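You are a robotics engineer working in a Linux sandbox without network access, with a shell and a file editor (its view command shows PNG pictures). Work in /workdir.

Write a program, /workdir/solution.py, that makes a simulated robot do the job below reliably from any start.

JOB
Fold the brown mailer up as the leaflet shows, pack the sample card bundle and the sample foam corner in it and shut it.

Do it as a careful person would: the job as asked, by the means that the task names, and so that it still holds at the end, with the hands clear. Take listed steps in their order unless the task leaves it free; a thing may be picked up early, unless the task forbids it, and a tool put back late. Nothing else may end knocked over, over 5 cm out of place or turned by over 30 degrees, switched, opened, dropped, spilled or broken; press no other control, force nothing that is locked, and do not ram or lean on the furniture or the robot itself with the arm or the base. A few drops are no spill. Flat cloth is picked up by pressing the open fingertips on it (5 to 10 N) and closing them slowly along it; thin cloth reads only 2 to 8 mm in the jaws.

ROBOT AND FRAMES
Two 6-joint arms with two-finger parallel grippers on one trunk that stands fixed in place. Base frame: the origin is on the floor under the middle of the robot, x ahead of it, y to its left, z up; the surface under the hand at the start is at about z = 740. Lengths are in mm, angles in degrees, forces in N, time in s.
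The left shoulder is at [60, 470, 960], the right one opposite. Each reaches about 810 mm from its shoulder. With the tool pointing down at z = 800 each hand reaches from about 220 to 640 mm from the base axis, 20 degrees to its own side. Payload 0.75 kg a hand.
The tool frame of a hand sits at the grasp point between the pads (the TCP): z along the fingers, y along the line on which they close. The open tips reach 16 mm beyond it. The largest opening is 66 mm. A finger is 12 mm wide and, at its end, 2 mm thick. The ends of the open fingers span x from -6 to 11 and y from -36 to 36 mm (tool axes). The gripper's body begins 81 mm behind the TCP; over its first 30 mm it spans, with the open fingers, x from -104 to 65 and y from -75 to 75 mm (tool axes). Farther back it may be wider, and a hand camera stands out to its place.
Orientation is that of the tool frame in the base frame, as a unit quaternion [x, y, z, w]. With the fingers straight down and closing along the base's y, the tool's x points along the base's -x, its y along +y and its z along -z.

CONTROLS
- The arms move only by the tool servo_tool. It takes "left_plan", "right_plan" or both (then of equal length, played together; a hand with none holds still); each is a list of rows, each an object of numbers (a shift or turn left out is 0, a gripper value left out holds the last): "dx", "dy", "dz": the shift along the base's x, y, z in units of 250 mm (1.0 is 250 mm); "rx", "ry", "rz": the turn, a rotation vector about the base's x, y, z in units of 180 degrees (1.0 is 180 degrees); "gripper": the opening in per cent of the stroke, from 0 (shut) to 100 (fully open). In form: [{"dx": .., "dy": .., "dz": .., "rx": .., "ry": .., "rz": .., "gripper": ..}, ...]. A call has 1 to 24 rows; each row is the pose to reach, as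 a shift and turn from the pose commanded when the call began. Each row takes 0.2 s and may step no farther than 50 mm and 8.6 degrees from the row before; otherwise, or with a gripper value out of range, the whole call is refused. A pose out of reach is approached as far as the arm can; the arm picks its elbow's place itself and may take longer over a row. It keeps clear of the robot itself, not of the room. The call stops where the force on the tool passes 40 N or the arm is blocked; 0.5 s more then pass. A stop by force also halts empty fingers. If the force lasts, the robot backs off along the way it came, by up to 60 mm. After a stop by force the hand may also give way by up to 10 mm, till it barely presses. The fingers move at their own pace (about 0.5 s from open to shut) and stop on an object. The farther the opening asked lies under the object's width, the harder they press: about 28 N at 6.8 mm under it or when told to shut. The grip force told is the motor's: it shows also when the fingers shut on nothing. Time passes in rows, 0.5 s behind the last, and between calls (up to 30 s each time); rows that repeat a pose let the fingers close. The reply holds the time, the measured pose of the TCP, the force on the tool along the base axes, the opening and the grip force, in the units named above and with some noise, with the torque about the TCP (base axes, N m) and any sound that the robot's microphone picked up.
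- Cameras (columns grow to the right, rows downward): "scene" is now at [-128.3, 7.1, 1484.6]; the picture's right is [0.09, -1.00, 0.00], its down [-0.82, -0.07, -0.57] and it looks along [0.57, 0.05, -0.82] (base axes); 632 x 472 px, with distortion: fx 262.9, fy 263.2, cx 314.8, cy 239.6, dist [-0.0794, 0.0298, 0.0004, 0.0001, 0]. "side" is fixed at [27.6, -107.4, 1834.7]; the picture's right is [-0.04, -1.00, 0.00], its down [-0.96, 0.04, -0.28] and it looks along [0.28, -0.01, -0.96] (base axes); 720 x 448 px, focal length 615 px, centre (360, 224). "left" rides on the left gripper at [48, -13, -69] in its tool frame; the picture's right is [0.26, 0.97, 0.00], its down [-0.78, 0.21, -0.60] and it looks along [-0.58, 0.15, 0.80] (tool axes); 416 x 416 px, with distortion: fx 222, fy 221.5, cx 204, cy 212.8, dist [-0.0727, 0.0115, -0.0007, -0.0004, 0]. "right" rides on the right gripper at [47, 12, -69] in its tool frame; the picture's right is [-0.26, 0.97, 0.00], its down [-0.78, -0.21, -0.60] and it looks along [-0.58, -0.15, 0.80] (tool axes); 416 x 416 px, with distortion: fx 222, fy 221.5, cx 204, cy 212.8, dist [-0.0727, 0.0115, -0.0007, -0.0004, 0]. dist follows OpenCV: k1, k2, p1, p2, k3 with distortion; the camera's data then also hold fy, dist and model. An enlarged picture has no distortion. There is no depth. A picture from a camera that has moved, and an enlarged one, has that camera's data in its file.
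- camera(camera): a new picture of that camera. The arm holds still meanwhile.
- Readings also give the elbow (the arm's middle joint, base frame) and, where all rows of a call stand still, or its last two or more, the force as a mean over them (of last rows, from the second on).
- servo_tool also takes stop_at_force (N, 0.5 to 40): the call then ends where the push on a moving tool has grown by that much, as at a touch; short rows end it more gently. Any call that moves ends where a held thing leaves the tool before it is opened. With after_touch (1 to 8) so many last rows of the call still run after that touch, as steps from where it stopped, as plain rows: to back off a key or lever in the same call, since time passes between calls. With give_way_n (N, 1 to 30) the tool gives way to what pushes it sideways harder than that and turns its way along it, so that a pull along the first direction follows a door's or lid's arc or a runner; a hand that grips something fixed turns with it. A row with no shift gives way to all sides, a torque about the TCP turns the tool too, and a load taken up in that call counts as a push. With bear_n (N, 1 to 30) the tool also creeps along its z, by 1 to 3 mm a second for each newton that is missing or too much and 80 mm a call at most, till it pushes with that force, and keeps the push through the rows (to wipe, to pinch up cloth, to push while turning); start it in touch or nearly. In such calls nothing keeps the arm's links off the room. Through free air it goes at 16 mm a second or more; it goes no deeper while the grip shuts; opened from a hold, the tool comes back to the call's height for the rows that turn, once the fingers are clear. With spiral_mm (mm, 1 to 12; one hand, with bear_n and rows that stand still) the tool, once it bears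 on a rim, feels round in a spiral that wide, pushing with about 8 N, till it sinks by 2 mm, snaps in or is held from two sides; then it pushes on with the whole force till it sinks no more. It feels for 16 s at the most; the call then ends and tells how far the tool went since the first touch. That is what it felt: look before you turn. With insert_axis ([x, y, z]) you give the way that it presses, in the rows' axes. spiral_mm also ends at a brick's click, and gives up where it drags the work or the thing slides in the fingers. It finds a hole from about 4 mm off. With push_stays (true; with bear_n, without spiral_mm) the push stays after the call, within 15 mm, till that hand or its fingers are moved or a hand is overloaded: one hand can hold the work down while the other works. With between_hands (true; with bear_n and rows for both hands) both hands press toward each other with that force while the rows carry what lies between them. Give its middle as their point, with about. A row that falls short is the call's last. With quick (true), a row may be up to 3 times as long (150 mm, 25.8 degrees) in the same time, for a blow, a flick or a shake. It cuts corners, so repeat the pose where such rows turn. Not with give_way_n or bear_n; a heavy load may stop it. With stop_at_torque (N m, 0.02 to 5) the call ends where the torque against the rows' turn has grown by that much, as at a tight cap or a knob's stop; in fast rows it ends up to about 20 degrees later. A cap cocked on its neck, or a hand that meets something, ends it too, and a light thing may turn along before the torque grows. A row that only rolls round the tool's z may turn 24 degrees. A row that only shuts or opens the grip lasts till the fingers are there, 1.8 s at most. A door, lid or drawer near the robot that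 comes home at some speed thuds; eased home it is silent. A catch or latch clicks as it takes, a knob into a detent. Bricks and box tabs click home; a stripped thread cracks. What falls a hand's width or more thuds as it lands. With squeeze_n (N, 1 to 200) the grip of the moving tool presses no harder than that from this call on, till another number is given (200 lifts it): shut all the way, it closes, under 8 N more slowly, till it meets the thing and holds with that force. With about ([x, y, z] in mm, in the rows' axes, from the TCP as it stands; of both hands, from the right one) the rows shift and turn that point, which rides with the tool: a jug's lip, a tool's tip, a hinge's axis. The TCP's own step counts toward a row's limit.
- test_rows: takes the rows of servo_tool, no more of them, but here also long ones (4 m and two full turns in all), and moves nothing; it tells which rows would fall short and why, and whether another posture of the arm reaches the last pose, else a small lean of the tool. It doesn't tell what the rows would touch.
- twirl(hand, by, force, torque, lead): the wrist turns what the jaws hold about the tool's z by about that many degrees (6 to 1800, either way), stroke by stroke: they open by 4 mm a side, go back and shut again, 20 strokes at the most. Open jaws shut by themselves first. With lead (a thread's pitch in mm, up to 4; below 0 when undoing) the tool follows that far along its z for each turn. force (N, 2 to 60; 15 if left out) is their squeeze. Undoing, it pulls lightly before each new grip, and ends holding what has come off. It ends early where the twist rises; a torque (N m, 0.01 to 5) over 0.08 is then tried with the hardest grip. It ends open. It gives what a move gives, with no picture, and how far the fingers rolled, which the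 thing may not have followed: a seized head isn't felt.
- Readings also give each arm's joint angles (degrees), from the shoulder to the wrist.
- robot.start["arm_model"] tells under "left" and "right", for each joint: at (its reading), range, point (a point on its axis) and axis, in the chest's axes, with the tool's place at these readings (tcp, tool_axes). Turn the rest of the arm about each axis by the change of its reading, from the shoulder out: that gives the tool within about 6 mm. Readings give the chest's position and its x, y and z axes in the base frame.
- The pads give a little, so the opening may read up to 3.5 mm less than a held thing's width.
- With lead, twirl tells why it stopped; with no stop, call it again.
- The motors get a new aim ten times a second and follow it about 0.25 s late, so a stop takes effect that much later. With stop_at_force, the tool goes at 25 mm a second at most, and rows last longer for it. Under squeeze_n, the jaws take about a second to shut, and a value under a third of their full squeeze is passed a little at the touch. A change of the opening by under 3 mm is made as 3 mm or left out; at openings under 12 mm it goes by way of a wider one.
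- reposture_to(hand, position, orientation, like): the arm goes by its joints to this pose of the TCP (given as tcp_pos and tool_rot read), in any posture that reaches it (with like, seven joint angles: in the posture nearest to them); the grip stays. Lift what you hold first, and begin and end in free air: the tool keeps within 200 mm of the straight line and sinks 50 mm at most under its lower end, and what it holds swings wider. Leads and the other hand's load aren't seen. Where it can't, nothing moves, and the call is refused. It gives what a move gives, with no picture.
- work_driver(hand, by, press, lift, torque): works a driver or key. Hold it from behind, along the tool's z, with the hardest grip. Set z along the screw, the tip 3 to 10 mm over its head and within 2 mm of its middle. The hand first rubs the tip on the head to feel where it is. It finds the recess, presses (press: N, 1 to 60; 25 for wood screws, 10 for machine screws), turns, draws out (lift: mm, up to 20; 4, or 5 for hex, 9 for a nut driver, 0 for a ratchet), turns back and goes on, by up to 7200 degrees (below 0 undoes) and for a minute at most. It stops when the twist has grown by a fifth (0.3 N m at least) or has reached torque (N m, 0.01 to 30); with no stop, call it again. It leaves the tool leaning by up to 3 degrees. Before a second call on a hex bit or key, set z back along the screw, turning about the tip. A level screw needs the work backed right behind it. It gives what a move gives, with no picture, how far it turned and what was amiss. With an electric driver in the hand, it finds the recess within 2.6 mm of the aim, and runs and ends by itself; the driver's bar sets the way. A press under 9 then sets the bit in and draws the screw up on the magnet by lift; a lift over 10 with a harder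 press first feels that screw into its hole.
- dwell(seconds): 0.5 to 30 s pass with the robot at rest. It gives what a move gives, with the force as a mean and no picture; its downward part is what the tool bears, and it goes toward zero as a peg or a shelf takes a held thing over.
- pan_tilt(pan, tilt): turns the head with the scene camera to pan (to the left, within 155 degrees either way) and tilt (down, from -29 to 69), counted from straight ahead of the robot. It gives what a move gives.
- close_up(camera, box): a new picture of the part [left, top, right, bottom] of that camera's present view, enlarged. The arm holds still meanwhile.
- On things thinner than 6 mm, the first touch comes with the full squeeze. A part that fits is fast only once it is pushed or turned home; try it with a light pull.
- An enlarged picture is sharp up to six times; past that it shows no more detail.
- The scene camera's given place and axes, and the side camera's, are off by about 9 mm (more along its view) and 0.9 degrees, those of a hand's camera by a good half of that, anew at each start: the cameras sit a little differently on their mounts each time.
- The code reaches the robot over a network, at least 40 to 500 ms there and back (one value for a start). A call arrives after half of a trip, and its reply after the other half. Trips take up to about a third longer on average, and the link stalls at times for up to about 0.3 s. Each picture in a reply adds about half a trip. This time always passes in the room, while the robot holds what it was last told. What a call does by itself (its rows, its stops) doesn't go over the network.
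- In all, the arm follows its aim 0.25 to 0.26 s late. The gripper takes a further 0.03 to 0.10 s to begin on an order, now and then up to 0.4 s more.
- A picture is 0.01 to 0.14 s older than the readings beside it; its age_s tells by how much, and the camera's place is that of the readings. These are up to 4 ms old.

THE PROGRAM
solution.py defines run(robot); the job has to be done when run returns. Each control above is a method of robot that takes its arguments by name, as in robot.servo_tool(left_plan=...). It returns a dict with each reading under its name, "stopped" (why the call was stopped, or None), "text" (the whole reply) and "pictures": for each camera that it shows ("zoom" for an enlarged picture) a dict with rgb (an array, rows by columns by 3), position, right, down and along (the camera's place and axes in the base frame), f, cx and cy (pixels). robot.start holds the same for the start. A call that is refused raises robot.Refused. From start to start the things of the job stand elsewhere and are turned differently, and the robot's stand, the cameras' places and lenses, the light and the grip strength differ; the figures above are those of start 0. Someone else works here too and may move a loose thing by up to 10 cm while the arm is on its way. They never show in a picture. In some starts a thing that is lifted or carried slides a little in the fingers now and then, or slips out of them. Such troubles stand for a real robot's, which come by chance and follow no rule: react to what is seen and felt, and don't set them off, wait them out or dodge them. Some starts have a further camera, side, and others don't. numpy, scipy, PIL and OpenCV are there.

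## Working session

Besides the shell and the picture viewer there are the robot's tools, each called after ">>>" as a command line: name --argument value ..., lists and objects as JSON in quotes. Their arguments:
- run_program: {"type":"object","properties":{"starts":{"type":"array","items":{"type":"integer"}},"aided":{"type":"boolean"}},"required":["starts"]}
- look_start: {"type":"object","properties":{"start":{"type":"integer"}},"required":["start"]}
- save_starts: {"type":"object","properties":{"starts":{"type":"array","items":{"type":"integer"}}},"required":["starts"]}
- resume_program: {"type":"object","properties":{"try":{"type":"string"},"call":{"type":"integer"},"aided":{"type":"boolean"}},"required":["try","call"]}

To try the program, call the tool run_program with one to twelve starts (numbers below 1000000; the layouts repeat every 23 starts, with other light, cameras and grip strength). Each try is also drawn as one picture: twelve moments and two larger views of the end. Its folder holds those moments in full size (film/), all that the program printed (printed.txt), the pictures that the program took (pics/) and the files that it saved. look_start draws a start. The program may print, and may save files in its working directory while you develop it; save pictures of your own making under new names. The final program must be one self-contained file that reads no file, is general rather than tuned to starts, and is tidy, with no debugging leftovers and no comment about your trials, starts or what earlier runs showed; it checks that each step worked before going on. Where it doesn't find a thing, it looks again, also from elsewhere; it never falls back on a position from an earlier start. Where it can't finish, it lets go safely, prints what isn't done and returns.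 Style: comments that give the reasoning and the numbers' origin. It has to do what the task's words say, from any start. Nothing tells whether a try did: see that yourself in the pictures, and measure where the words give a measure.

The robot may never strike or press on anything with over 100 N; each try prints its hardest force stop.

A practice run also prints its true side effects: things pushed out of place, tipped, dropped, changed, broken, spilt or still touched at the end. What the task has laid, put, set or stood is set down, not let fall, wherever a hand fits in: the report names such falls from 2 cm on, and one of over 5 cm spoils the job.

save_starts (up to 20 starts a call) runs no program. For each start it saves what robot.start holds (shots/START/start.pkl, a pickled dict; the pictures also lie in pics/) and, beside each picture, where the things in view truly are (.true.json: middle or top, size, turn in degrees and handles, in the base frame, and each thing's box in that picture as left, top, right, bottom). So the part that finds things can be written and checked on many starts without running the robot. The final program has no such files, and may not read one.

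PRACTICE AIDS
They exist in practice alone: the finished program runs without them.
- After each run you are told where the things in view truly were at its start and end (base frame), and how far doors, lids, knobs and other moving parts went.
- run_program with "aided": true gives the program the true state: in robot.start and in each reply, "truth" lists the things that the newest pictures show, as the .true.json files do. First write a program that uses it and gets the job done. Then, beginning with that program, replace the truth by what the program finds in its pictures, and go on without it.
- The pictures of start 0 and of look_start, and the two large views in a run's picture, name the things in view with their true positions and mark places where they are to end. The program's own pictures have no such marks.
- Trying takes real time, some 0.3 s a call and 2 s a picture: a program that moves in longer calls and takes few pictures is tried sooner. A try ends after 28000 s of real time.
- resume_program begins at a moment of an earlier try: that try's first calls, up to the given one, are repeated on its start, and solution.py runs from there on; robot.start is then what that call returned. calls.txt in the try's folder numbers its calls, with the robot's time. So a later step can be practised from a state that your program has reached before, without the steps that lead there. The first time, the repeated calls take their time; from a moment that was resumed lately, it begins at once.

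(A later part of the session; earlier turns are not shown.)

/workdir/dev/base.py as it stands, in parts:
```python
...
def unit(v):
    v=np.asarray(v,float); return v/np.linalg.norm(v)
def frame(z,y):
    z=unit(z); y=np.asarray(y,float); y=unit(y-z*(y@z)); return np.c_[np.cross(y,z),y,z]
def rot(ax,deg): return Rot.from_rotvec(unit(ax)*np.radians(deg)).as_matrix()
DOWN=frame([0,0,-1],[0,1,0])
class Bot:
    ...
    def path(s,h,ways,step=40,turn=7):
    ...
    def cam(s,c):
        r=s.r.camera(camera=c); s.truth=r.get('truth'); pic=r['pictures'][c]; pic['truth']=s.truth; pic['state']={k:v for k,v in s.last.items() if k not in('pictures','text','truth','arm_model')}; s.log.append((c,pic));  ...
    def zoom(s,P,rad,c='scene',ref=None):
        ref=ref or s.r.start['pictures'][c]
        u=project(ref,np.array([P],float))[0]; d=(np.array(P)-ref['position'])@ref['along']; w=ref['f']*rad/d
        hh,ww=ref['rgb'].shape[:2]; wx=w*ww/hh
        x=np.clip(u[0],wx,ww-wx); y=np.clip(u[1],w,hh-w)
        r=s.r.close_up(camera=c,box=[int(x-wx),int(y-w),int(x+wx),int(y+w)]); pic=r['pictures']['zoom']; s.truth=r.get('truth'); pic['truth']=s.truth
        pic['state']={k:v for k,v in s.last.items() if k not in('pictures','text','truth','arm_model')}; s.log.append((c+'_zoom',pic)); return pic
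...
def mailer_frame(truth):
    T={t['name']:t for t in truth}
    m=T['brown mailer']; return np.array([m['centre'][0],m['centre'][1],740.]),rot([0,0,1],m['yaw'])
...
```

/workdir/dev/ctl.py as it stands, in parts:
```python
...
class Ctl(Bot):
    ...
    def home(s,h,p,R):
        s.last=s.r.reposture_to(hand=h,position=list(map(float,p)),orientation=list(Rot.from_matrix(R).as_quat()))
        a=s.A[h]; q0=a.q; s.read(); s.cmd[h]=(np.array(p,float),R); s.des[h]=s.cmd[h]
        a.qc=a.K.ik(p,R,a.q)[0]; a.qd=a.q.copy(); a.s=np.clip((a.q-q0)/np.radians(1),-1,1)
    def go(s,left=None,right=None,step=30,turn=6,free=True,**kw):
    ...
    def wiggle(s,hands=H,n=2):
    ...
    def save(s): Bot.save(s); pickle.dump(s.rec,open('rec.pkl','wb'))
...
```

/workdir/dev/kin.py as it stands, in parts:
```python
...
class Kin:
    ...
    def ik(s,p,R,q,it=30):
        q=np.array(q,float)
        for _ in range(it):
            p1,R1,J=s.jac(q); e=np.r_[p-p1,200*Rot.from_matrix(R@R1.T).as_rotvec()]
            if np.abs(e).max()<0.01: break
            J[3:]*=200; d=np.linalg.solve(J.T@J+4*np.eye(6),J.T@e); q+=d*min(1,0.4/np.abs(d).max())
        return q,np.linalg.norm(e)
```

View /workdir/v/a.png

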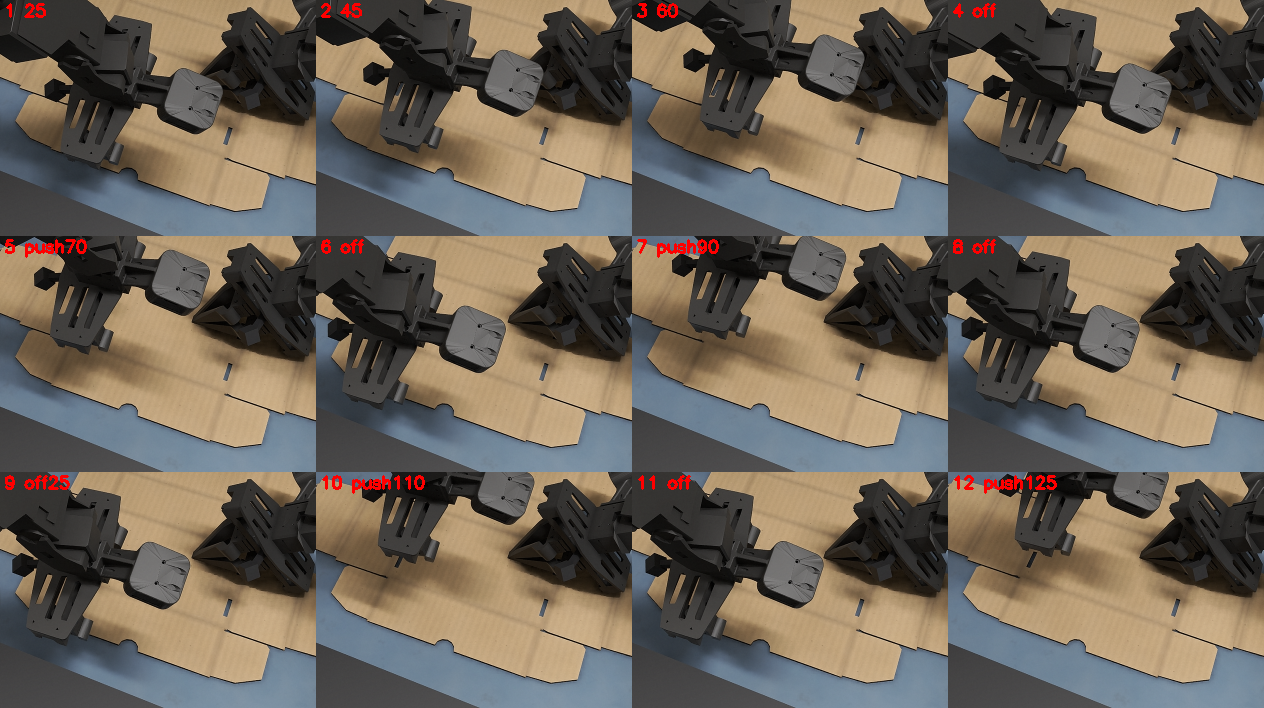

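```bash
cd /workdir; ls; ls runs; cat dev/base.py; cat dev/kin.py; cat dev/ctl.py; cat solution.py
```

```text
dev
mont.py
pics
runs
shots
solution.py
start0
v
003_start4
004_start4
005_start12
006_start12
007_start12
008_start12
009_start12
010_start12
011_start12
012_start12
013_start12
014_start12
015_start12
import numpy as np, pickle, cv2
from scipy.spatial.transform import Rotation as Rot
np.set_printoptions(precision=1,suppress=True,linewidth=200)
H=('left','right')
def unit(v):
    v=np.asarray(v,float); return v/np.linalg.norm(v)
def frame(z,y):
    z=unit(z); y=np.asarray(y,float); y=unit(y-z*(y@z)); return np.c_[np.cross(y,z),y,z]
def rot(ax,deg): return Rot.from_rotvec(unit(ax)*np.radians(deg)).as_matrix()
DOWN=frame([0,0,-1],[0,1,0])
class Bot:
    def __init__(s,robot):
        s.r=robot; s.last=robot.start; s.log=[]
        s.cmd={h:s.pose(h) for h in H}
    def pose(s,h):
        return np.array(s.last[h+'_tcp_pos'],float),Rot.from_quat(s.last[h+'_tool_rot']).as_matrix()
    def force(s,h): return np.array(s.last[h+'_force'])
    def play(s,paths,**kw):
        n=max(len(p) for p in paths.values())
        for i in range(0,n,24):
            plans={}; end={}
            for h,path in paths.items():
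                path=list(path)+[path[-1]]*(n-len(path))
                p0,R0=s.cmd[h]; rows=[]
                for p,R,g in path[i:i+24]:
                    d=(p-p0)/250; w=Rot.from_matrix(R@R0.T).as_rotvec()/np.pi
                    row=dict(zip(('dx','dy','dz','rx','ry','rz'),map(float,np.r_[d,w])))
                    if g is not None: row['gripper']=float(np.clip(g/66*100,0,100))
                    rows.append(row)
                plans[h+'_plan']=rows; end[h]=(p,R)
            off={h:s.cmd[h][0]-s.pose(h)[0] for h in paths}
            s.last=s.r.servo_tool(**plans,**kw)
            if s.last['stopped']:
                for h in paths: s.cmd[h]=(s.pose(h)[0]+off[h],s.pose(h)[1])
                print('STOP',s.last['stopped'])
                return False
            s.cmd.update(end)
        return True
    def path(s,h,ways,step=40,turn=7):
        p0,R0=s.cmd[h]; out=[]
        for w in ways:
            p,R,g=(list(w)+[None,None])[:3]
            p=p0 if p is None else np.asarray(p,float); R=R0 if R is None else R
            v=Rot.from_matrix(R@R0.T).as_rotvec()
            n=int(max(1,np.ceil(np.linalg.norm(p-p0)/step),np.ceil(np.degrees(np.linalg.norm(v))/turn)))
            for i in range(1,n+1): out.append((p0+(p-p0)*i/n,Rot.from_rotvec(v*i/n).as_matrix()@R0,g))
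            p0,R0=p,R
        return out
    def go(s,left=None,right=None,step=40,turn=7,**kw):
        return s.play({h:s.path(h,w,step,turn) for h,w in (('left',left),('right',right)) if w},**kw)
    def cam(s,c):
        r=s.r.camera(camera=c); s.truth=r.get('truth'); pic=r['pictures'][c]; pic['truth']=s.truth; pic['state']={k:v for k,v in s.last.items() if k not in('pictures','text','truth','arm_model')}; s.log.append((c,pic)); return pic
    def zoom(s,P,rad,c='scene',ref=None):
        ref=ref or s.r.start['pictures'][c]
        u=project(ref,np.array([P],float))[0]; d=(np.array(P)-ref['position'])@ref['along']; w=ref['f']*rad/d
        hh,ww=ref['rgb'].shape[:2]; wx=w*ww/hh
        x=np.clip(u[0],wx,ww-wx); y=np.clip(u[1],w,hh-w)
        r=s.r.close_up(camera=c,box=[int(x-wx),int(y-w),int(x+wx),int(y+w)]); pic=r['pictures']['zoom']; s.truth=r.get('truth'); pic['truth']=s.truth
        pic['state']={k:v for k,v in s.last.items() if k not in('pictures','text','truth','arm_model')}; s.log.append((c+'_zoom',pic)); return pic
    def save(s): pickle.dump(s.log,open('log.pkl','wb'))
def project(pic,P):
    d=np.asarray(P,float)-pic['position']; z=d@pic['along']; x=d@pic['right']/z; y=d@pic['down']/z
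    if 'dist' in pic:
        k1,k2,p1,p2,k3=pic['dist']; r2=x*x+y*y; g=1+k1*r2+k2*r2*r2+k3*r2**3
        x,y=x*g+2*p1*x*y+p2*(r2+2*x*x), y*g+p1*(r2+2*y*y)+2*p2*x*y
    return np.stack([pic['cx']+pic['f']*x,pic['cy']+pic.get('fy',pic['f'])*y],-1)
def mailer_frame(truth):
    T={t['name']:t for t in truth}
    m=T['brown mailer']; return np.array([m['centre'][0],m['centre'][1],740.]),rot([0,0,1],m['yaw'])
def angles(truth):
    truth=[t for t in truth or [] if abs(t.get('now',9))>1.5]
    return ' '.join('%s=%.0f'%(''.join(w[0] for w in t['name'][13:].split()),t['now']) for t in sorted(truth,key=lambda t:t['name']) if 'now' in t)+' '+str([(t['centre'],t['yaw'],t['tilt']) for t in truth if t['name']=='brown mailer'])
def ang(truth):
    return {''.join(w[0] for w in t['name'][13:].split()):t['now'] for t in truth or [] if 'now' in t}
import numpy as np
from scipy.spatial.transform import Rotation as Rot
def rodr(a,t):
    K=np.array([[0,-a[2],a[1]],[a[2],0,-a[0]],[-a[1],a[0],0]]); return np.eye(3)+np.sin(t)*K+(1-np.cos(t))*K@K
J6=[0,1,3,4,5,6]
class Kin:
    def __init__(s,model,chest):
        s.at=np.radians(np.array(model['at'])[J6]); s.lim=np.radians(np.array(model['range'])[J6])
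        s.pt=np.array(model['point'])[J6]+chest; a=np.array(model['axis'])[J6]; s.ax=a/np.linalg.norm(a,axis=1)[:,None]
        s.p=np.array(model['tcp'])+chest; s.R=Rot.from_matrix(np.array(model['tool_axes']).T).as_matrix()
    def fk(s,q,full=False):
        R=np.eye(3); t=np.zeros(3); P=[];A=[]
        for i in range(6):
            P.append(R@s.pt[i]+t); A.append(R@s.ax[i])
            Q=rodr(s.ax[i],q[i]-s.at[i]); t=t+R@(s.pt[i]-Q@s.pt[i]); R=R@Q
        p=R@s.p+t
        if full: return p,R@s.R,np.array(P),np.array(A)
        return p,R@s.R
    def jac(s,q):
        p,R,P,A=s.fk(q,True); return p,R,np.r_[np.cross(A,p-P).T,A.T]
    def ik(s,p,R,q,it=30):
        q=np.array(q,float)
        for _ in range(it):
            p1,R1,J=s.jac(q); e=np.r_[p-p1,200*Rot.from_matrix(R@R1.T).as_rotvec()]
            if np.abs(e).max()<0.01: break
            J[3:]*=200; d=np.linalg.solve(J.T@J+4*np.eye(6),J.T@e); q+=d*min(1,0.4/np.abs(d).max())
        return q,np.linalg.norm(e)
from base import *
from kin import *
TIP=np.array([2.5,0,15.])
FRIC=np.radians([0.34,0.6,0.48,0.18,0.17,0.31])
def gravity(K,q):
    p,R,P,A=K.fk(q,True)
    cm=[(0.8,1,0.3*P[1]+0.7*P[2]),(0.55,2,0.4*P[2]+0.6*P[3]),(0.4,3,0.4*P[3]+0.6*P[4]),(0.85,5,p-110*R[:,2])]
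    t=np.zeros(6)
    for m,k,c in cm:
        for j in range(k+1): t[j]+=A[j]@np.cross(c-P[j],[0,0,-9.81*m])/1000
    return t
class Arm:
    def __init__(s,h,start):
        s.h=h; s.K=Kin(start['arm_model'][h],np.array(start['chest position']))
        s.q=np.radians(np.array(start[h+'_joint angles'])[J6]); s.qd=s.q.copy(); s.qc=s.q.copy(); s.s=np.zeros(6)
        s.th=np.c_[np.zeros(6),np.radians([0,0.12,0.15,0,0,0]),FRIC]
        s.P=np.array([np.diag(np.radians([0.3,0.1,0.1])**2) for _ in range(6)])
        s.g=66
    def ff(s,q,sg):
        return s.th[:,0]+s.th[:,1]*gravity(s.K,q)-s.th[:,2]*sg
    def learn(s,moved):
        e=s.q-s.qc-s.ff(s.q,s.s)
        s.th[:,0]+=0.5*e*(moved>np.radians(0.7))
class Ctl(Bot):
    def __init__(s,robot):
        Bot.__init__(s,robot); s.A={h:Arm(h,robot.start) for h in H}; s.rec=[]
        s.des={h:s.pose(h) for h in H}; s.O=np.array([0,0,740.]); s.M=np.eye(3); s.off={h:np.zeros(3) for h in H}
    def read(s):
        for h in H:
            a=s.A[h]; q=np.radians(np.array(s.last[h+'_joint angles'])[J6]); a.q=q
    def home(s,h,p,R):
        s.last=s.r.reposture_to(hand=h,position=list(map(float,p)),orientation=list(Rot.from_matrix(R).as_quat()))
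        a=s.A[h]; q0=a.q; s.read(); s.cmd[h]=(np.array(p,float),R); s.des[h]=s.cmd[h]
        a.qc=a.K.ik(p,R,a.q)[0]; a.qd=a.q.copy(); a.s=np.clip((a.q-q0)/np.radians(1),-1,1)
    def go(s,left=None,right=None,step=30,turn=6,free=True,**kw):
        paths={}; keep=s.cmd; s.cmd=s.des
        want={h:s.path(h,w,step,turn) for h,w in (('left',left),('right',right)) if w}; s.cmd=keep
        for h,path in want.items():
            a=s.A[h]; out=[]; q=a.qd; sg=a.s.copy(); a.run=np.zeros(6)
            for p,R,g in path:
                qn,e=a.K.ik(p,R,q)
                if e>1 or (qn<a.K.lim[:,0]).any() or (qn>a.K.lim[:,1]).any(): print('IK?',h,p,e,np.degrees(qn))
                sg=np.clip(sg+(qn-q)/np.radians(0.08),-1,1); a.run=np.where(a.run*(qn-q)>=0,a.run,0)+qn-q; q=qn
                a.qc=q-a.ff(q,sg); out.append((*a.K.fk(a.qc),g))
            a.qd=q; a.s=sg; s.des[h]=path[-1][:2]
            fine=[]; p0,R0=s.cmd[h]
            for p,R,g in out:
                v=Rot.from_matrix(R@R0.T).as_rotvec(); n=int(max(1,np.ceil(np.linalg.norm(p-p0)/49),np.ceil(np.degrees(np.linalg.norm(v))/8.5)))
                fine+=[(p0+(p-p0)*i/n,Rot.from_rotvec(v*i/n).as_matrix()@R0,g) for i in range(1,n+1)]; p0,R0=p,R
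            paths[h]=fine
        ok=s.play(paths,**kw); s.read()
        for h in want:
            a=s.A[h]
            if not ok: a.qc=a.K.ik(*s.cmd[h],a.q)[0]; a.qd=a.q.copy(); s.des[h]=s.pose(h)
            elif free: a.learn(np.abs(a.run))
            s.rec.append(dict(h=h,qc=a.qc.copy(),q=a.q.copy(),s=a.s.copy(),g=gravity(a.K,a.q),qd=a.qd.copy(),free=free,F=s.force(h),T=s.last[h+'_wrist_torque'],text=s.last['text'],J=a.K.jac(a.q)[2],t=s.last['time']))
        return ok
    def wiggle(s,hands=H,n=2):
        amp=np.radians([2,2,2,4,4,4]); E={h:[] for h in hands}; q0={h:s.A[h].qc.copy() for h in hands}
        for i in range(2*n):
            sg=np.array([1,-1,1,1,1,1])*(-1)**i; paths={}
            for h in hands:
                a=s.A[h]; qn=q0[h]+amp*sg*(1 if i<2*n-1 else 0.0)
                paths[h]=[(*a.K.fk(a.qc+(qn-a.qc)*k/5),None) for k in range(1,6)]; a.qc=qn
            s.play(paths); s.read()
            for h in hands: E[h].append(s.A[h].q-s.A[h].qc); s.A[h].s=sg*1.
        for h in hands:
            a=s.A[h]; e=np.array(E[h]); bias=e.mean(0); d=(e[1::2].mean(0)-e[0::2].mean(0))/2*[1,-1,1,1,1,1]
            g=gravity(a.K,a.q); a.th[:,2]=d; a.th[1:3,1]=bias[1:3]/g[1:3]; a.th[:,0]=bias-a.th[:,1]*g
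            a.qd=a.q.copy(); s.des[h]=a.K.fk(a.q); a.ident=(np.degrees(bias),np.degrees(d),g)
    def W(s,h,p,R,g=None,tip=TIP): return (s.O+s.M@(np.array(p,float)+s.off[h])-s.M@R@tip, s.M@R,g)
    def mv(s,left=None,right=None,tip=TIP,**kw):
        return s.go(**{h:[s.W(h,*w,tip=tip) for w in ws] for h,ws in (('left',left),('right',right)) if ws},**kw)
    def tip(s,h,tip=TIP): p,R=s.pose(h); return (p+R@tip-s.O)@s.M-s.off[h]
    def dtip(s,h,tip=TIP): p,R=s.des[h]; return (p+R@tip-s.O)@s.M-s.off[h]
    def rep(s,h,tag='',tip=TIP): print(tag,h[0],s.dtip(h,tip),'err',s.tip(h,tip)-s.dtip(h,tip),'F',s.force(h)@s.M)
    def touch(s,h,x,y,R,z0=14,f=5,tip=TIP,g=None):
        s.mv(**{h:[([x,y,z0+15],R,g)]},tip=tip); s.mv(**{h:[([x,y,z0],R)]},tip=tip); f0=s.force(h)[2]
        for z in np.arange(z0-3,-25,-3):
            s.mv(**{h:[([x,y,z],R)]},free=False,tip=tip)
            if s.force(h)[2]-f0>f: break
        return s.tip(h,tip)[2]
    def look(s,tag,P=(0,0,20),rad=200,c='scene'):
        p=s.zoom(s.O+s.M@np.array(P,float),rad,c); p['tag']=tag; print(tag,angles(s.truth)); return p
    def save(s): Bot.save(s); pickle.dump(s.rec,open('rec.pkl','wb'))
def tool(z,y,x=None):
    R=frame(z,y)
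    if x is not None and R[:,0]@np.array(x,float)<0: R=R@np.diag([-1,-1,1])
    return R
def lowtip(R,g=66): return np.array([2.5,-(g/2+1)*np.sign(R[2,1]),15])
import sys; sys.path.insert(0,'/workdir/dev')
from ctl import *
def run(robot):
    b=Ctl(robot)
    b.home('left',[330,330,930],DOWN); b.home('right',[330,-150,930],DOWN)
    b.wiggle()
    b.zoom([380,130,740],260)
    b.O,b.M=mailer_frame(b.truth)
    RH=tool([-1,0,-0.9],[1,0,0],[0,-1,0])
    b.mv(right=[([45,25,80],RH,0)])
    b.touch('right',45,25,RH,f=15)
    def look(tag):
        p=b.zoom(b.O+b.M@[0,-60,30],130); p['tag']=tag; a=ang(b.truth)
        print(tag,a.get('fw'),a.get('lfe'),'t%.0f'%b.last['time'],'tip',b.tip('left',T),b.force('left')@b.M)
    R=tool([0.15,0.27,-1],[0,1,0],[-1,0,0]); T=lowtip(R); X=-25
    b.mv(left=[([X,-128,120],R,66)],tip=T)
    z0=b.touch('left',X,-128,R,tip=T)
    b.mv(left=[([X,-128,z0+1],R),([X,-108,z0+0.5],R)],free=False,tip=T,step=3)
    def arc(a0,a1,r,X=X):
        b.mv(left=[([X,-56.6-r*np.cos(a),z0+r*np.sin(a)],R) for a in np.radians(np.linspace(a0,a1,int(abs(a1-a0)/5)+1))],step=8,free=False,tip=T)
    arc(5,25,53); look('25'); arc(25,45,54); look('45'); arc(45,60,54); look('60')
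    b.mv(left=[([X,-125,60],R)],tip=T); look('off')
    X=-50
    for a in (70,90,110,125):
        b.mv(left=[([X,-125,25],R)],tip=T); arc(30,a,48,X); look('push%d'%a)
        if a==110: robot.dwell(seconds=10)
        arc(a,40,48,X); b.mv(left=[([X,-125,35],R)],tip=T); look('off')
        if a==90: robot.dwell(seconds=25); look('off25')
    robot.dwell(seconds=30); look('30s'); robot.dwell(seconds=30); robot.dwell(seconds=30); look('90s')
    b.save()
```

```bash
cd /workdir; cat runs/015_start12/printed.txt | head -60; cat runs/015_start12/calls.txt | head -60; python3 - <<'E'
import pickle,numpy as np
np.set_printoptions(precision=1,suppress=True,linewidth=200)
r=pickle.load(open('runs/015_start12/rec.pkl','rb'))
for x in r[:40]:
    print(x['h'],x['t'],x['F'],x['free'],np.degrees(x['q']-x['qd']))
E
```

```text
25 0.1 0.0 t44 tip [ -27.  -106.3   22.6] [ 0.5  0.3 -0.9]
45 0.1 0.0 t46 tip [-27.9 -96.5  37.4] [-0.1  0.4 -1.3]
60 0.1 0.0 t48 tip [-27.6 -86.   46.8] [-0.6 -1.2 -1.9]
off 0.1 0.0 t50 tip [ -26.  -126.6   57.6] [ 2.4  1.4 -1.5]
push70 0.1 0.0 t55 tip [-51.5 -72.1  47. ] [-0.3 -0.4 -1.3]
off 0.1 0.0 t59 tip [ -51.7 -125.5   32.7] [ 1.5  0.5 -1.2]
push90 0.1 0.0 t65 tip [-50.6 -56.2  51.6] [-1.2 -1.1  0.4]
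off 0.1 0.0 t70 tip [ -50.1 -124.5   33.2] [ 2.1  0.7 -1.3]
off25 0.1 0.0 t70 tip [ -50.1 -124.5   33.2] [ 2.1  0.7 -1.3]
push110 0.1 0.0 t102 tip [-51.1 -40.5  49.7] [-1.7 -1.4  1. ]
off 0.1 0.0 t119 tip [ -49.7 -124.6   33.2] [ 1.1  1.5 -0.3]
push125 0.1 0.0 t126 tip [-51.1 -28.8  44.5] [-1.3 -1.   0.3]
off 0.1 0.0 t132 tip [ -51.  -125.4   33.3] [ 1.5  1.1 -0.8]
30s 0.1 0.0 t132 tip [ -51.  -125.4   33.3] [ 1.5  1.1 -0.8]
90s 0.1 0.0 t132 tip [ -51.  -125.4   33.3] [ 1.5  1.1 -0.8]
1 1.5 s reposture_to
2 3.5 s reposture_to
3 5.4 s servo_tool
4 7.2 s servo_tool
5 9.1 s servo_tool
6 10.9 s servo_tool
7 11.3 s close_up
8 14.3 s servo_tool
9 15.6 s servo_tool
10 16.6 s servo_tool
11 17.7 s servo_tool
12 18.7 s servo_tool
13 19.8 s servo_tool
14 20.8 s servo_tool
15 21.9 s servo_tool
16 22.9 s servo_tool
17 24.0 s servo_tool
18 25.1 s servo_tool
19 26.1 s servo_tool
20 27.2 s servo_tool
21 28.3 s servo_tool
22 32.3 s servo_tool
23 34.0 s servo_tool
24 35.0 s servo_tool
25 36.1 s servo_tool
26 37.1 s servo_tool
27 38.2 s servo_tool
28 39.3 s servo_tool
29 41.7 s servo_tool
30 43.6 s servo_tool
31 43.9 s close_up
32 45.9 s servo_tool
33 46.3 s close_up
34 48.1 s servo_tool
35 48.5 s close_up
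36 49.9 s servo_tool
37 50.2 s close_up
38 51.7 s servo_tool
39 54.9 s servo_tool
40 55.3 s close_up
41 57.8 s servo_tool
42 59.0 s servo_tool
43 59.3 s close_up
44 60.7 s servo_tool
45 64.7 s servo_tool
46 65.1 s close_up
47 68.3 s servo_tool
48 69.6 s servo_tool
49 69.9 s close_up
50 95.9 s dwell
51 96.3 s close_up
52 97.5 s servo_tool
53 102.4 s servo_tool
54 102.7 s close_up
55 113.8 s dwell
56 117.6 s servo_tool
57 118.9 s servo_tool
58 119.3 s close_up
59 120.5 s servo_tool
60 125.9 s servo_tool
right 14.3 [-1.7 -1.8  0. ] True [ 0.1 -0.5  0.3 -0.3 -0.1  0.1]
right 15.6 [-2.2 -2.3  0.3] True [ 0.1 -0.4  0.3 -0.2  0.1  0. ]
right 16.6 [-1.9 -3.1  1.1] True [ 0.1 -0.   0.   0.1  0.1 -0.4]
right 17.7 [-1.1 -0.6  1. ] False [ 0.1  0.2 -0.3  0.1  0.1 -0.2]
right 18.7 [-1.7 -1.5  1.4] False [-0.   0.1 -0.3  0.2  0.2 -0.2]
right 19.8 [-2.  -2.1  3.3] False [-0.  -0.1 -0.3  0.4  0.1 -0.2]
right 20.8 [-2.6 -1.4  5.3] False [-0.  -0.3 -0.4  0.5  0.1 -0. ]
right 21.9 [-2.4 -3.2  6.9] False [-0.  -0.5 -0.6  0.6  0.1  0.2]
right 22.9 [-2.3 -3.1  8.1] False [-0.  -0.6 -0.8  0.6  0.2  0.3]
right 24.0 [-3.5 -4.6 11. ] False [-0.  -0.9 -0.6  1.   0.2  0.1]
right 25.1 [-3.7 -4.4 12.1] False [-0.  -0.9 -1.1  0.9  0.3  0.5]
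right 26.1 [-3.6 -5.4 14. ] False [-0.  -1.2 -1.   1.   0.4  0.3]
right 27.2 [-4.8 -5.7 15.8] False [-0.  -1.5 -1.   1.3  0.3  0.1]
right 28.3 [-4.2 -6.6 17.7] False [-0.  -1.7 -0.9  1.5  0.4  0. ]
left 32.3 [ 0.2  2.2 -0.3] True [ 0.   0.1 -0.5  0.2  0.4 -0.3]
left 34.0 [0.7 0.9 0.5] True [ 0.2 -0.4  0.3 -0.1 -0.   0.4]
left 35.0 [ 0.8 -0.3  1.1] True [ 0.2 -0.3  0.3  0.  -0.1  0.2]
left 36.1 [-0.3 -0.3  0.9] False [ 0.2 -0.1  0.5 -0.1 -0.5 -0. ]
left 37.1 [ 0.  -0.6  1.4] False [ 0.3  0.1  0.5 -0.4 -0.7  0.3]
left 38.2 [-0.9 -0.2  3. ] False [ 0.3  0.   0.5 -0.4 -0.6  0.2]
left 39.3 [-3.1  3.9 10.4] False [ 0.3 -0.5  0.6 -0.1 -0.3 -0. ]
left 41.7 [-5.9  1.7  4.7] False [ 1.1 -0.3  0.8 -0.5 -0.2  0.6]
left 43.6 [ 0.3 -0.5 -0.9] False [ 0.1  0.3  0.1  0.  -0.  -0.4]
left 45.9 [ 0.4  0.1 -1.3] False [-0.   0.4  0.4 -0.1 -0.2 -0.4]
left 48.1 [-1.2  0.6 -1.9] False [ 0.1  0.2  0.4  0.1 -0.1 -0.5]
left 49.9 [ 1.5 -2.3 -1.5] True [ 0.3  0.3  0.1 -0.3  0.   0. ]
left 51.7 [-0.1 -0.2  0.7] True [ 0.2 -0.2 -0.   0.2  0.3 -0. ]
left 54.9 [-0.4  0.3 -1.3] False [-0.4  0.2 -0.   0.6  0.1 -0.8]
left 57.8 [0.7 1.2 0.7] False [-0.1 -0.   0.3  0.2 -0.4 -0. ]
left 59.0 [ 0.6 -1.5 -1.2] True [-0.   0.2  0.3 -0.4 -0.3  0.5]
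left 60.7 [-0.8 -0.3  0.8] True [-0.  -0.2  0.3  0.  -0.4 -0.2]
left 64.7 [-1.1  1.2  0.4] False [-0.2 -0.2  0.2  0.5 -0.3 -0.8]
left 68.3 [ 0.2 -0.1  1.2] False [-0.1  0.1 -0.   0.4 -0.2 -0.4]
left 69.6 [ 0.8 -2.1 -1.3] True [-0.   0.3  0.  -0.4 -0.4  0.1]
left 97.5 [0.  0.9 1.2] True [ 0.2 -0.2  0.3  0.   0.1  0.1]
left 102.4 [-1.5  1.6  1. ] False [-0.1 -0.4  0.2  0.3  0.1 -0.5]
left 117.6 [-0.4 -0.5  0.4] False [-0.2 -0.1 -0.   0.7 -0.2 -0.8]
left 118.9 [ 1.5 -1.  -0.3] True [-0.   0.3 -0.1 -0.2 -0.2  0.2]
left 120.5 [-0.3 -0.9  1.2] True [-0.  -0.3  0.2  0.1 -0.4 -0.1]
left 125.9 [-1.   1.3  0.3] False [-0.2 -0.4  0.1  0.5  0.2 -0.8]
```

View /workdir/start0/pics/000_scene.png

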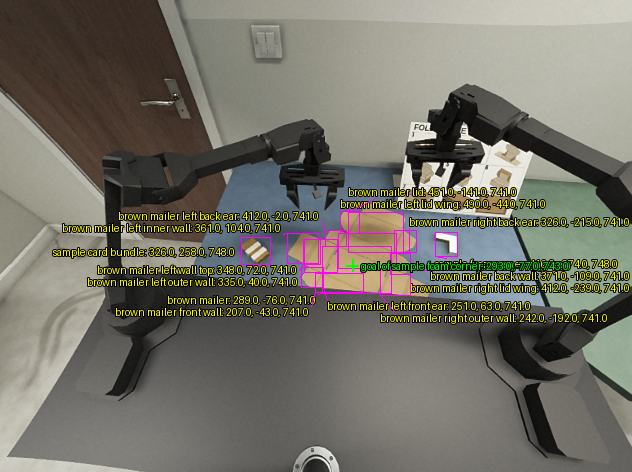

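```bash
cd /workdir; cat shots/12/pics/000_scene.true.json | head -c 6000; ls v pics start0 start0/pics
```

```text
{"time_s": 0.0, "things": [{"name": "brown mailer", "centre": [387.0, 130.0, 741.0], "size": [186.0, 113.0, 3.0], "yaw": -88.0, "tilt": 0, "foot_top_z": [740.0, 743.0], "box": [312, 237, 378, 282]}, {"name": "sample card bundle", "centre": [391.0, 453.0, 748.0], "size": [50.0, 90.0, 17.0], "yaw": 55.0, "tilt": 0, "foot_top_z": [740.0, 757.0], "box": [244, 215, 274, 237]}, {"name": "brown mailer inside", "top": [391.0, 130.0, 743.0], "size": [142.0, 86.0], "yaw": -88.0}, {"name": "sample foam corner", "centre": [531.0, -172.0, 748.0], "size": [70.0, 70.0, 17.0], "yaw": 33.0, "tilt": 0, "foot_top_z": [740.0, 757.0], "box": [438, 243, 462, 266]}, {"name": "brown mailer right wall top", "centre": [391.0, -30.0, 741.0], "moves": "turns", "axis": [-1.0, -0.03, 0.0], "pivot": [391.0, -26.0, 741.0], "now": 0.0, "shut_open": [90.0, 0.0], "box": [390, 261, 399, 289]}, {"name": "brown mailer right inner wall", "centre": [392.0, -64.0, 741.0], "handles": [[393.0, -87.0, 741.0]], "moves": "turns", "axis": [-1.0, -0.03, 0.0], "pivot": [392.0, -33.0, 741.0], "now": 0.0, "shut_open": [90.0, 0.0], "box": [392, 261, 418, 296]}, {"name": "brown mailer right outer wall", "centre": [391.0, 5.0, 741.0], "moves": "turns", "axis": [-1.0, -0.03, 0.0], "pivot": [390.0, 37.0, 741.0], "now": -0.0, "shut_open": [90.0, 0.0], "box": [369, 254, 398, 290]}, {"name": "brown mailer right front ear", "centre": [304.0, 13.0, 741.0], "handles": [[308.0, -6.0, 741.0]], "moves": "turns", "axis": [-1.0, -0.03, 0.0], "pivot": [301.0, 38.0, 741.0], "now": -0.0, "shut_open": [90.0, 0.0], "box": [363, 283, 385, 302]}, {"name": "brown mailer right back ear", "centre": [477.0, 18.0, 741.0], "handles":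 [[474.0, -2.0, 741.0]], "moves": "turns", "axis": [-1.0, -0.03, 0.0], "pivot": [478.0, 43.0, 741.0], "now": 0.0, "shut_open": [90.0, 0.0], "box": [378, 240, 396, 258]}, {"name": "brown mailer front wall", "centre": [300.0, 128.0, 741.0], "moves": "turns", "axis": [-0.03, 1.0, 0.0], "pivot": [331.0, 129.0, 741.0], "now": 0.0, "shut_open": [90.0, 0.0], "box": [305, 264, 369, 300]}, {"name": "brown mailer back wall", "centre": [475.0, 132.0, 741.0], "moves": "turns", "axis": [0.03, -1.0, 0.0], "pivot": [444.0, 132.0, 741.0], "now": -0.0, "shut_open": [90.0, 0.0], "box": [326, 224, 382, 253]}, {"name": "brown mailer left wall top", "centre": [383.0, 290.0, 741.0], "moves": "turns", "axis": [1.0, 0.03, 0.0], "pivot": [383.0, 286.0, 741.0], "now": 0.0, "shut_open": [90.0, 0.0], "box": [293, 232, 307, 256]}, {"name": "brown mailer left outer wall", "centre": [384.0, 255.0, 741.0], "moves": "turns", "axis": [1.0, 0.03, 0.0], "pivot": [385.0, 223.0, 741.0], "now": -0.0, "shut_open": [90.0, 0.0], "box": [294, 231, 325, 263]}, {"name": "brown mailer left inner wall", "centre": [382.0, 324.0, 741.0], "handles": [[381.0, 347.0, 741.0]], "moves": "turns", "axis": [1.0, 0.03, 0.0], "pivot": [383.0, 293.0, 741.0], "now": 0.0, "shut_open": [90.0, 0.0], "box": [276, 227, 305, 256]}, {"name": "brown mailer left front ear", "centre": [298.0, 243.0, 741.0], "handles": [[301.0, 262.0, 741.0]], "moves": "turns", "axis": [1.0, 0.03, 0.0], "pivot": [296.0, 218.0, 741.0], "now": -0.0, "shut_open": [90.0, 0.0], "box": [293, 259, 313, 279]}, {"name": "brown mailer right lid wing", "centre": [565.0, 30.0, 741.0], "handles": [[577.0, 7.0, 741.0]], "moves": "turns", "axis": [-1.0, -0.03, 0.0], "pivot": [562.0, 53.0, 741.0], "now": 0.0, "shut_open": [90.0, 0.0], "box": [380, 218, 398, 240]}]}pics:

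start0:
pics

start0/pics:
000_left.json
000_left.png
000_right.json
000_right.png
000_scene.json
000_scene.png
000_side.json
000_side.png

v:
a.png
b.png
```

```bash
cd /workdir; cat dev/show.py; cat dev/rect.py; cat mont.py; python3 dev/show.py 5 3 1 "10 11 12"; python3 - <<'E'
import pickle,numpy as np
s=pickle.load(open('/workdir/shots/12/start.pkl','rb'))
print(s['arm_model']['left']); print({k:v for k,v in s['pictures']['left'].items() if k!='rgb'})
E
```

```text
import sys,glob,pickle,numpy as np,cv2
sys.path.insert(0,'/workdir')
from mont import *
def last(): return sorted(glob.glob('/workdir/runs/*'),key=lambda p:int(p.split('/')[-1].split('_')[0]))[-1]
def rundir(a): return last() if a=='-' else glob.glob('/workdir/runs/%03d_*'%int(a))[0]
if __name__=='__main__':
    d=rundir(sys.argv[1]); L=pickle.load(open(d+'/log.pkl','rb'))
    cols=int(sys.argv[2]); sc=float(sys.argv[3]); idx=eval(sys.argv[4]) if len(sys.argv)>4 else range(len(L))
    idx=[i for i in idx if i<len(L)]
    ims=[cv2.resize(L[i][1]['rgb'],None,fx=sc,fy=sc,interpolation=cv2.INTER_AREA) for i in idx]
    mont(ims,cols,'/workdir/v/a.png',[f"{i} {L[i][1].get('tag','')}" for i in idx]); print(d,len(L))
import sys; sys.path.insert(0,'/workdir/dev')
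from base import *
from show import *
def rectify(pic,O,U,V,ur,vr,s,grid=10):
    u=np.arange(ur[0],ur[1],1/s); v=np.arange(vr[1],vr[0],-1/s); uu,vv=np.meshgrid(u,v)
    P=O+uu[...,None]*U+vv[...,None]*V
    q=project(pic,P).astype(np.float32)
    im=cv2.remap(pic['rgb'],q[...,0],q[...,1],cv2.INTER_CUBIC)
    if grid:
        o=im.copy()
        for a in range(int(np.ceil(ur[0]/grid))*grid,ur[1],grid):
            x=int((a-ur[0])*s); cv2.line(o,(x,0),(x,o.shape[0]),(255,255,0) if a%50==0 else (0,255,255),1)
            if a%50==0: cv2.putText(im,str(a),(x+2,12),0,0.4,(255,0,0),1)
        for a in range(int(np.ceil(vr[0]/grid))*grid,vr[1],grid):
            y=int((vr[1]-a)*s); cv2.line(o,(0,y),(o.shape[1],y),(255,255,0) if a%50==0 else (0,255,255),1)
            if a%50==0: cv2.putText(im,str(a),(2,y-2),0,0.4,(255,0,0),1)
        im=cv2.addWeighted(im,0.78,o,0.22,0)
    return im
import sys, pickle, numpy as np, cv2
from PIL import Image
def mont(ims, cols, path, labels=None):
    h=max(i.shape[0] for i in ims); w=max(i.shape[1] for i in ims)
    rows=(len(ims)+cols-1)//cols
    o=np.zeros((rows*h,cols*w,3),np.uint8)
    for k,i in enumerate(ims):
        r,c=divmod(k,cols); o[r*h:r*h+i.shape[0],c*w:c*w+i.shape[1]]=i[...,:3]
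        if labels: cv2.putText(o,str(labels[k]),(c*w+4,r*h+16),cv2.FONT_HERSHEY_SIMPLEX,0.55,(255,0,0),2)
    Image.fromarray(o).save(path)
{'at': [30.2, -0.68, 0.0, 89.41, 0.1, 92.47, 30.11], 'range': [[-175.0, 175.0], [-104.0, 70.0], [0.0, 0.0], [2.0, 178.0], [-175.0, 175.0], [-105.0, 126.0], [-175.0, 175.0]], 'point': [[60.0, 470.0, -48.0], [60.0, 470.0, 0.0], [60.0, 470.0, 0.0], [108.4, 441.8, 300.7], [281.2, 341.3, 305.1], [367.6, 291.0, 307.4], [365.6, 291.9, 202.6]], 'axis': [[0.0, 0.0, -1.0], [0.5031, 0.8643, 0.0], [0.0, 0.0, 0.0], [0.5031, 0.8643, 0.0], [-0.864, 0.5029, -0.0222], [0.5031, 0.8642, -0.0018], [0.019, -0.0089, 0.9998]], 'slides': [False, False, False, False, False, False, False], 'tcp': [363.9, 292.7, 107.7], 'tool_axes': [[-0.9998, 0.0008, 0.0182], [0.0009, 1.0, 0.0089], [-0.0182, 0.0089, -0.9998]]}
{'position': array([ 317.6,  279. , 1138.3]), 'right': array([-0.2542,  0.967 ,  0.0113]), 'down': array([0.786 , 0.1999, 0.5849]), 'along': array([ 0.5634,  0.1576, -0.811 ]), 'f': 222.0, 'cx': 204.0, 'cy': 212.8, 'fy': 221.5, 'dist': array([-0.0727,  0.0115, -0.0007, -0.0004,  0.    ]), 'model': 'radial', 'age_s': 0.02}Traceback (most recent call last):
  File "/workdir/dev/show.py", line 8, in <module>
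    cols=int(sys.argv[2]); sc=float(sys.argv[3]); idx=eval(sys.argv[4]) if len(sys.argv)>4 else range(len(L))
                                                      ~~~~^^^^^^^^^^^^^
  File "<string>", line 1
    10 11 12
       ^^
SyntaxError: invalid syntax
```

View /workdir/v/a.png

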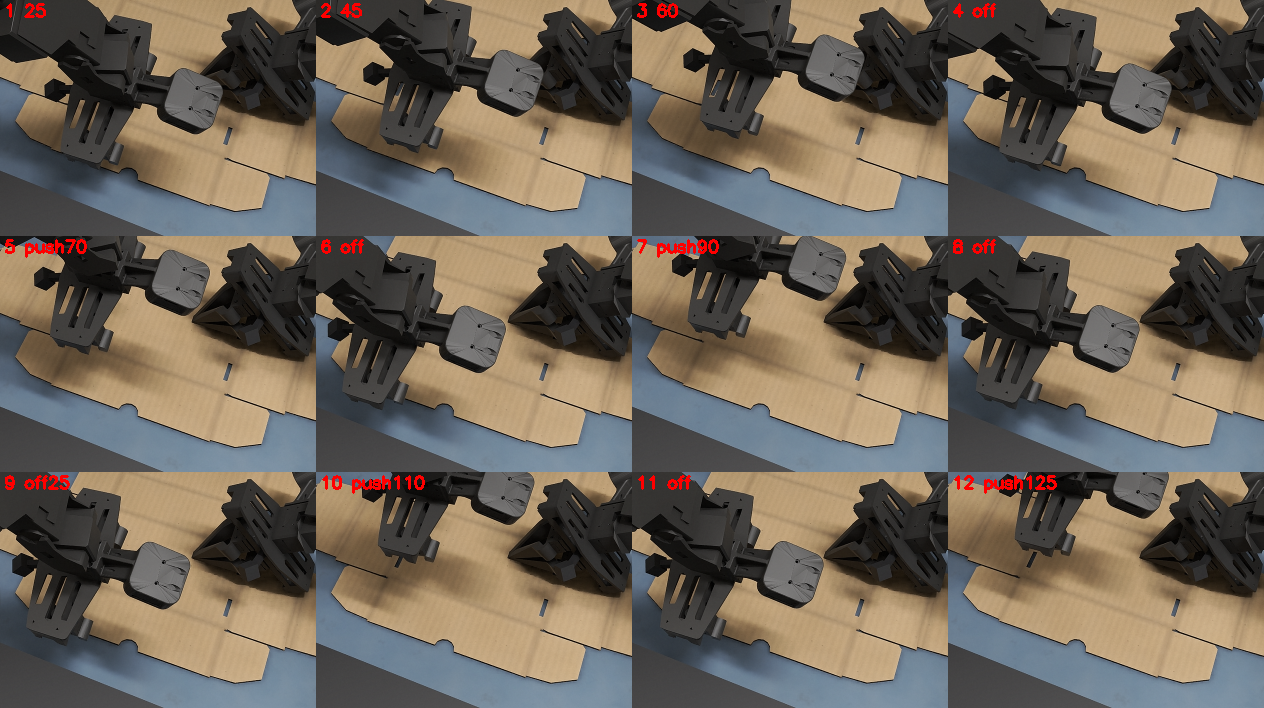

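```bash
cd /workdir; cat > solution.py <<'E'
import sys; sys.path.insert(0,'/workdir/dev')
from ctl import *
def run(robot):
    b=Ctl(robot)
    park={'left':[300,400,950],'right':[300,-400,950]}
    b.home('left',park['left'],DOWN); b.home('right',park['right'],DOWN)
    b.wiggle()
    b.zoom([330,0,740],330)
    O,M=mailer_frame(b.truth); b.O=O; print(O,M)
    rng=np.random.default_rng(1)
    for h,sg in (('left',1),('right',-1)):
        for g in (0,33,66):
            b.go(**{h:[(None,None,g),(None,None,g),(None,None,g),(None,None,g)]}); b.cam(h)['tag']='g%d'%g
        k=0
        while k<22:
            yaw=rng.uniform(-100,20)*sg; z=unit([rng.uniform(-0.3,0.6),-sg*rng.uniform(-0.2,0.9),-1])
            R=frame(z,rot([0,0,1],yaw)@[0,1,0])
            c=R@unit([-0.58,0.15*sg,0.8])
            if c[2]>-0.55: continue
            aim=O+[rng.uniform(-40,120),rng.uniform(-120,120),0]; d=rng.uniform(170,300)
            p=aim-c*d-R@[48,-13*sg,-69]
            if p[2]<795 or (p[0]<290 and p[2]<870): continue
            a=b.A[h]; q,e=a.K.ik(p,R,a.q)
            if e>0.5 or q[2]>np.radians(150) or abs(q[4])<0.4 or abs(q[5])>2.6 or abs(q[3])>1.5: continue
            b.go(**{h:[(p,R,66)]},step=45,turn=8); b.cam(h)['tag']=h; k+=1
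        b.go(**{h:[(park[h],DOWN)]},step=45,turn=8)
    b.save()
E
```

```text
(no output)
```

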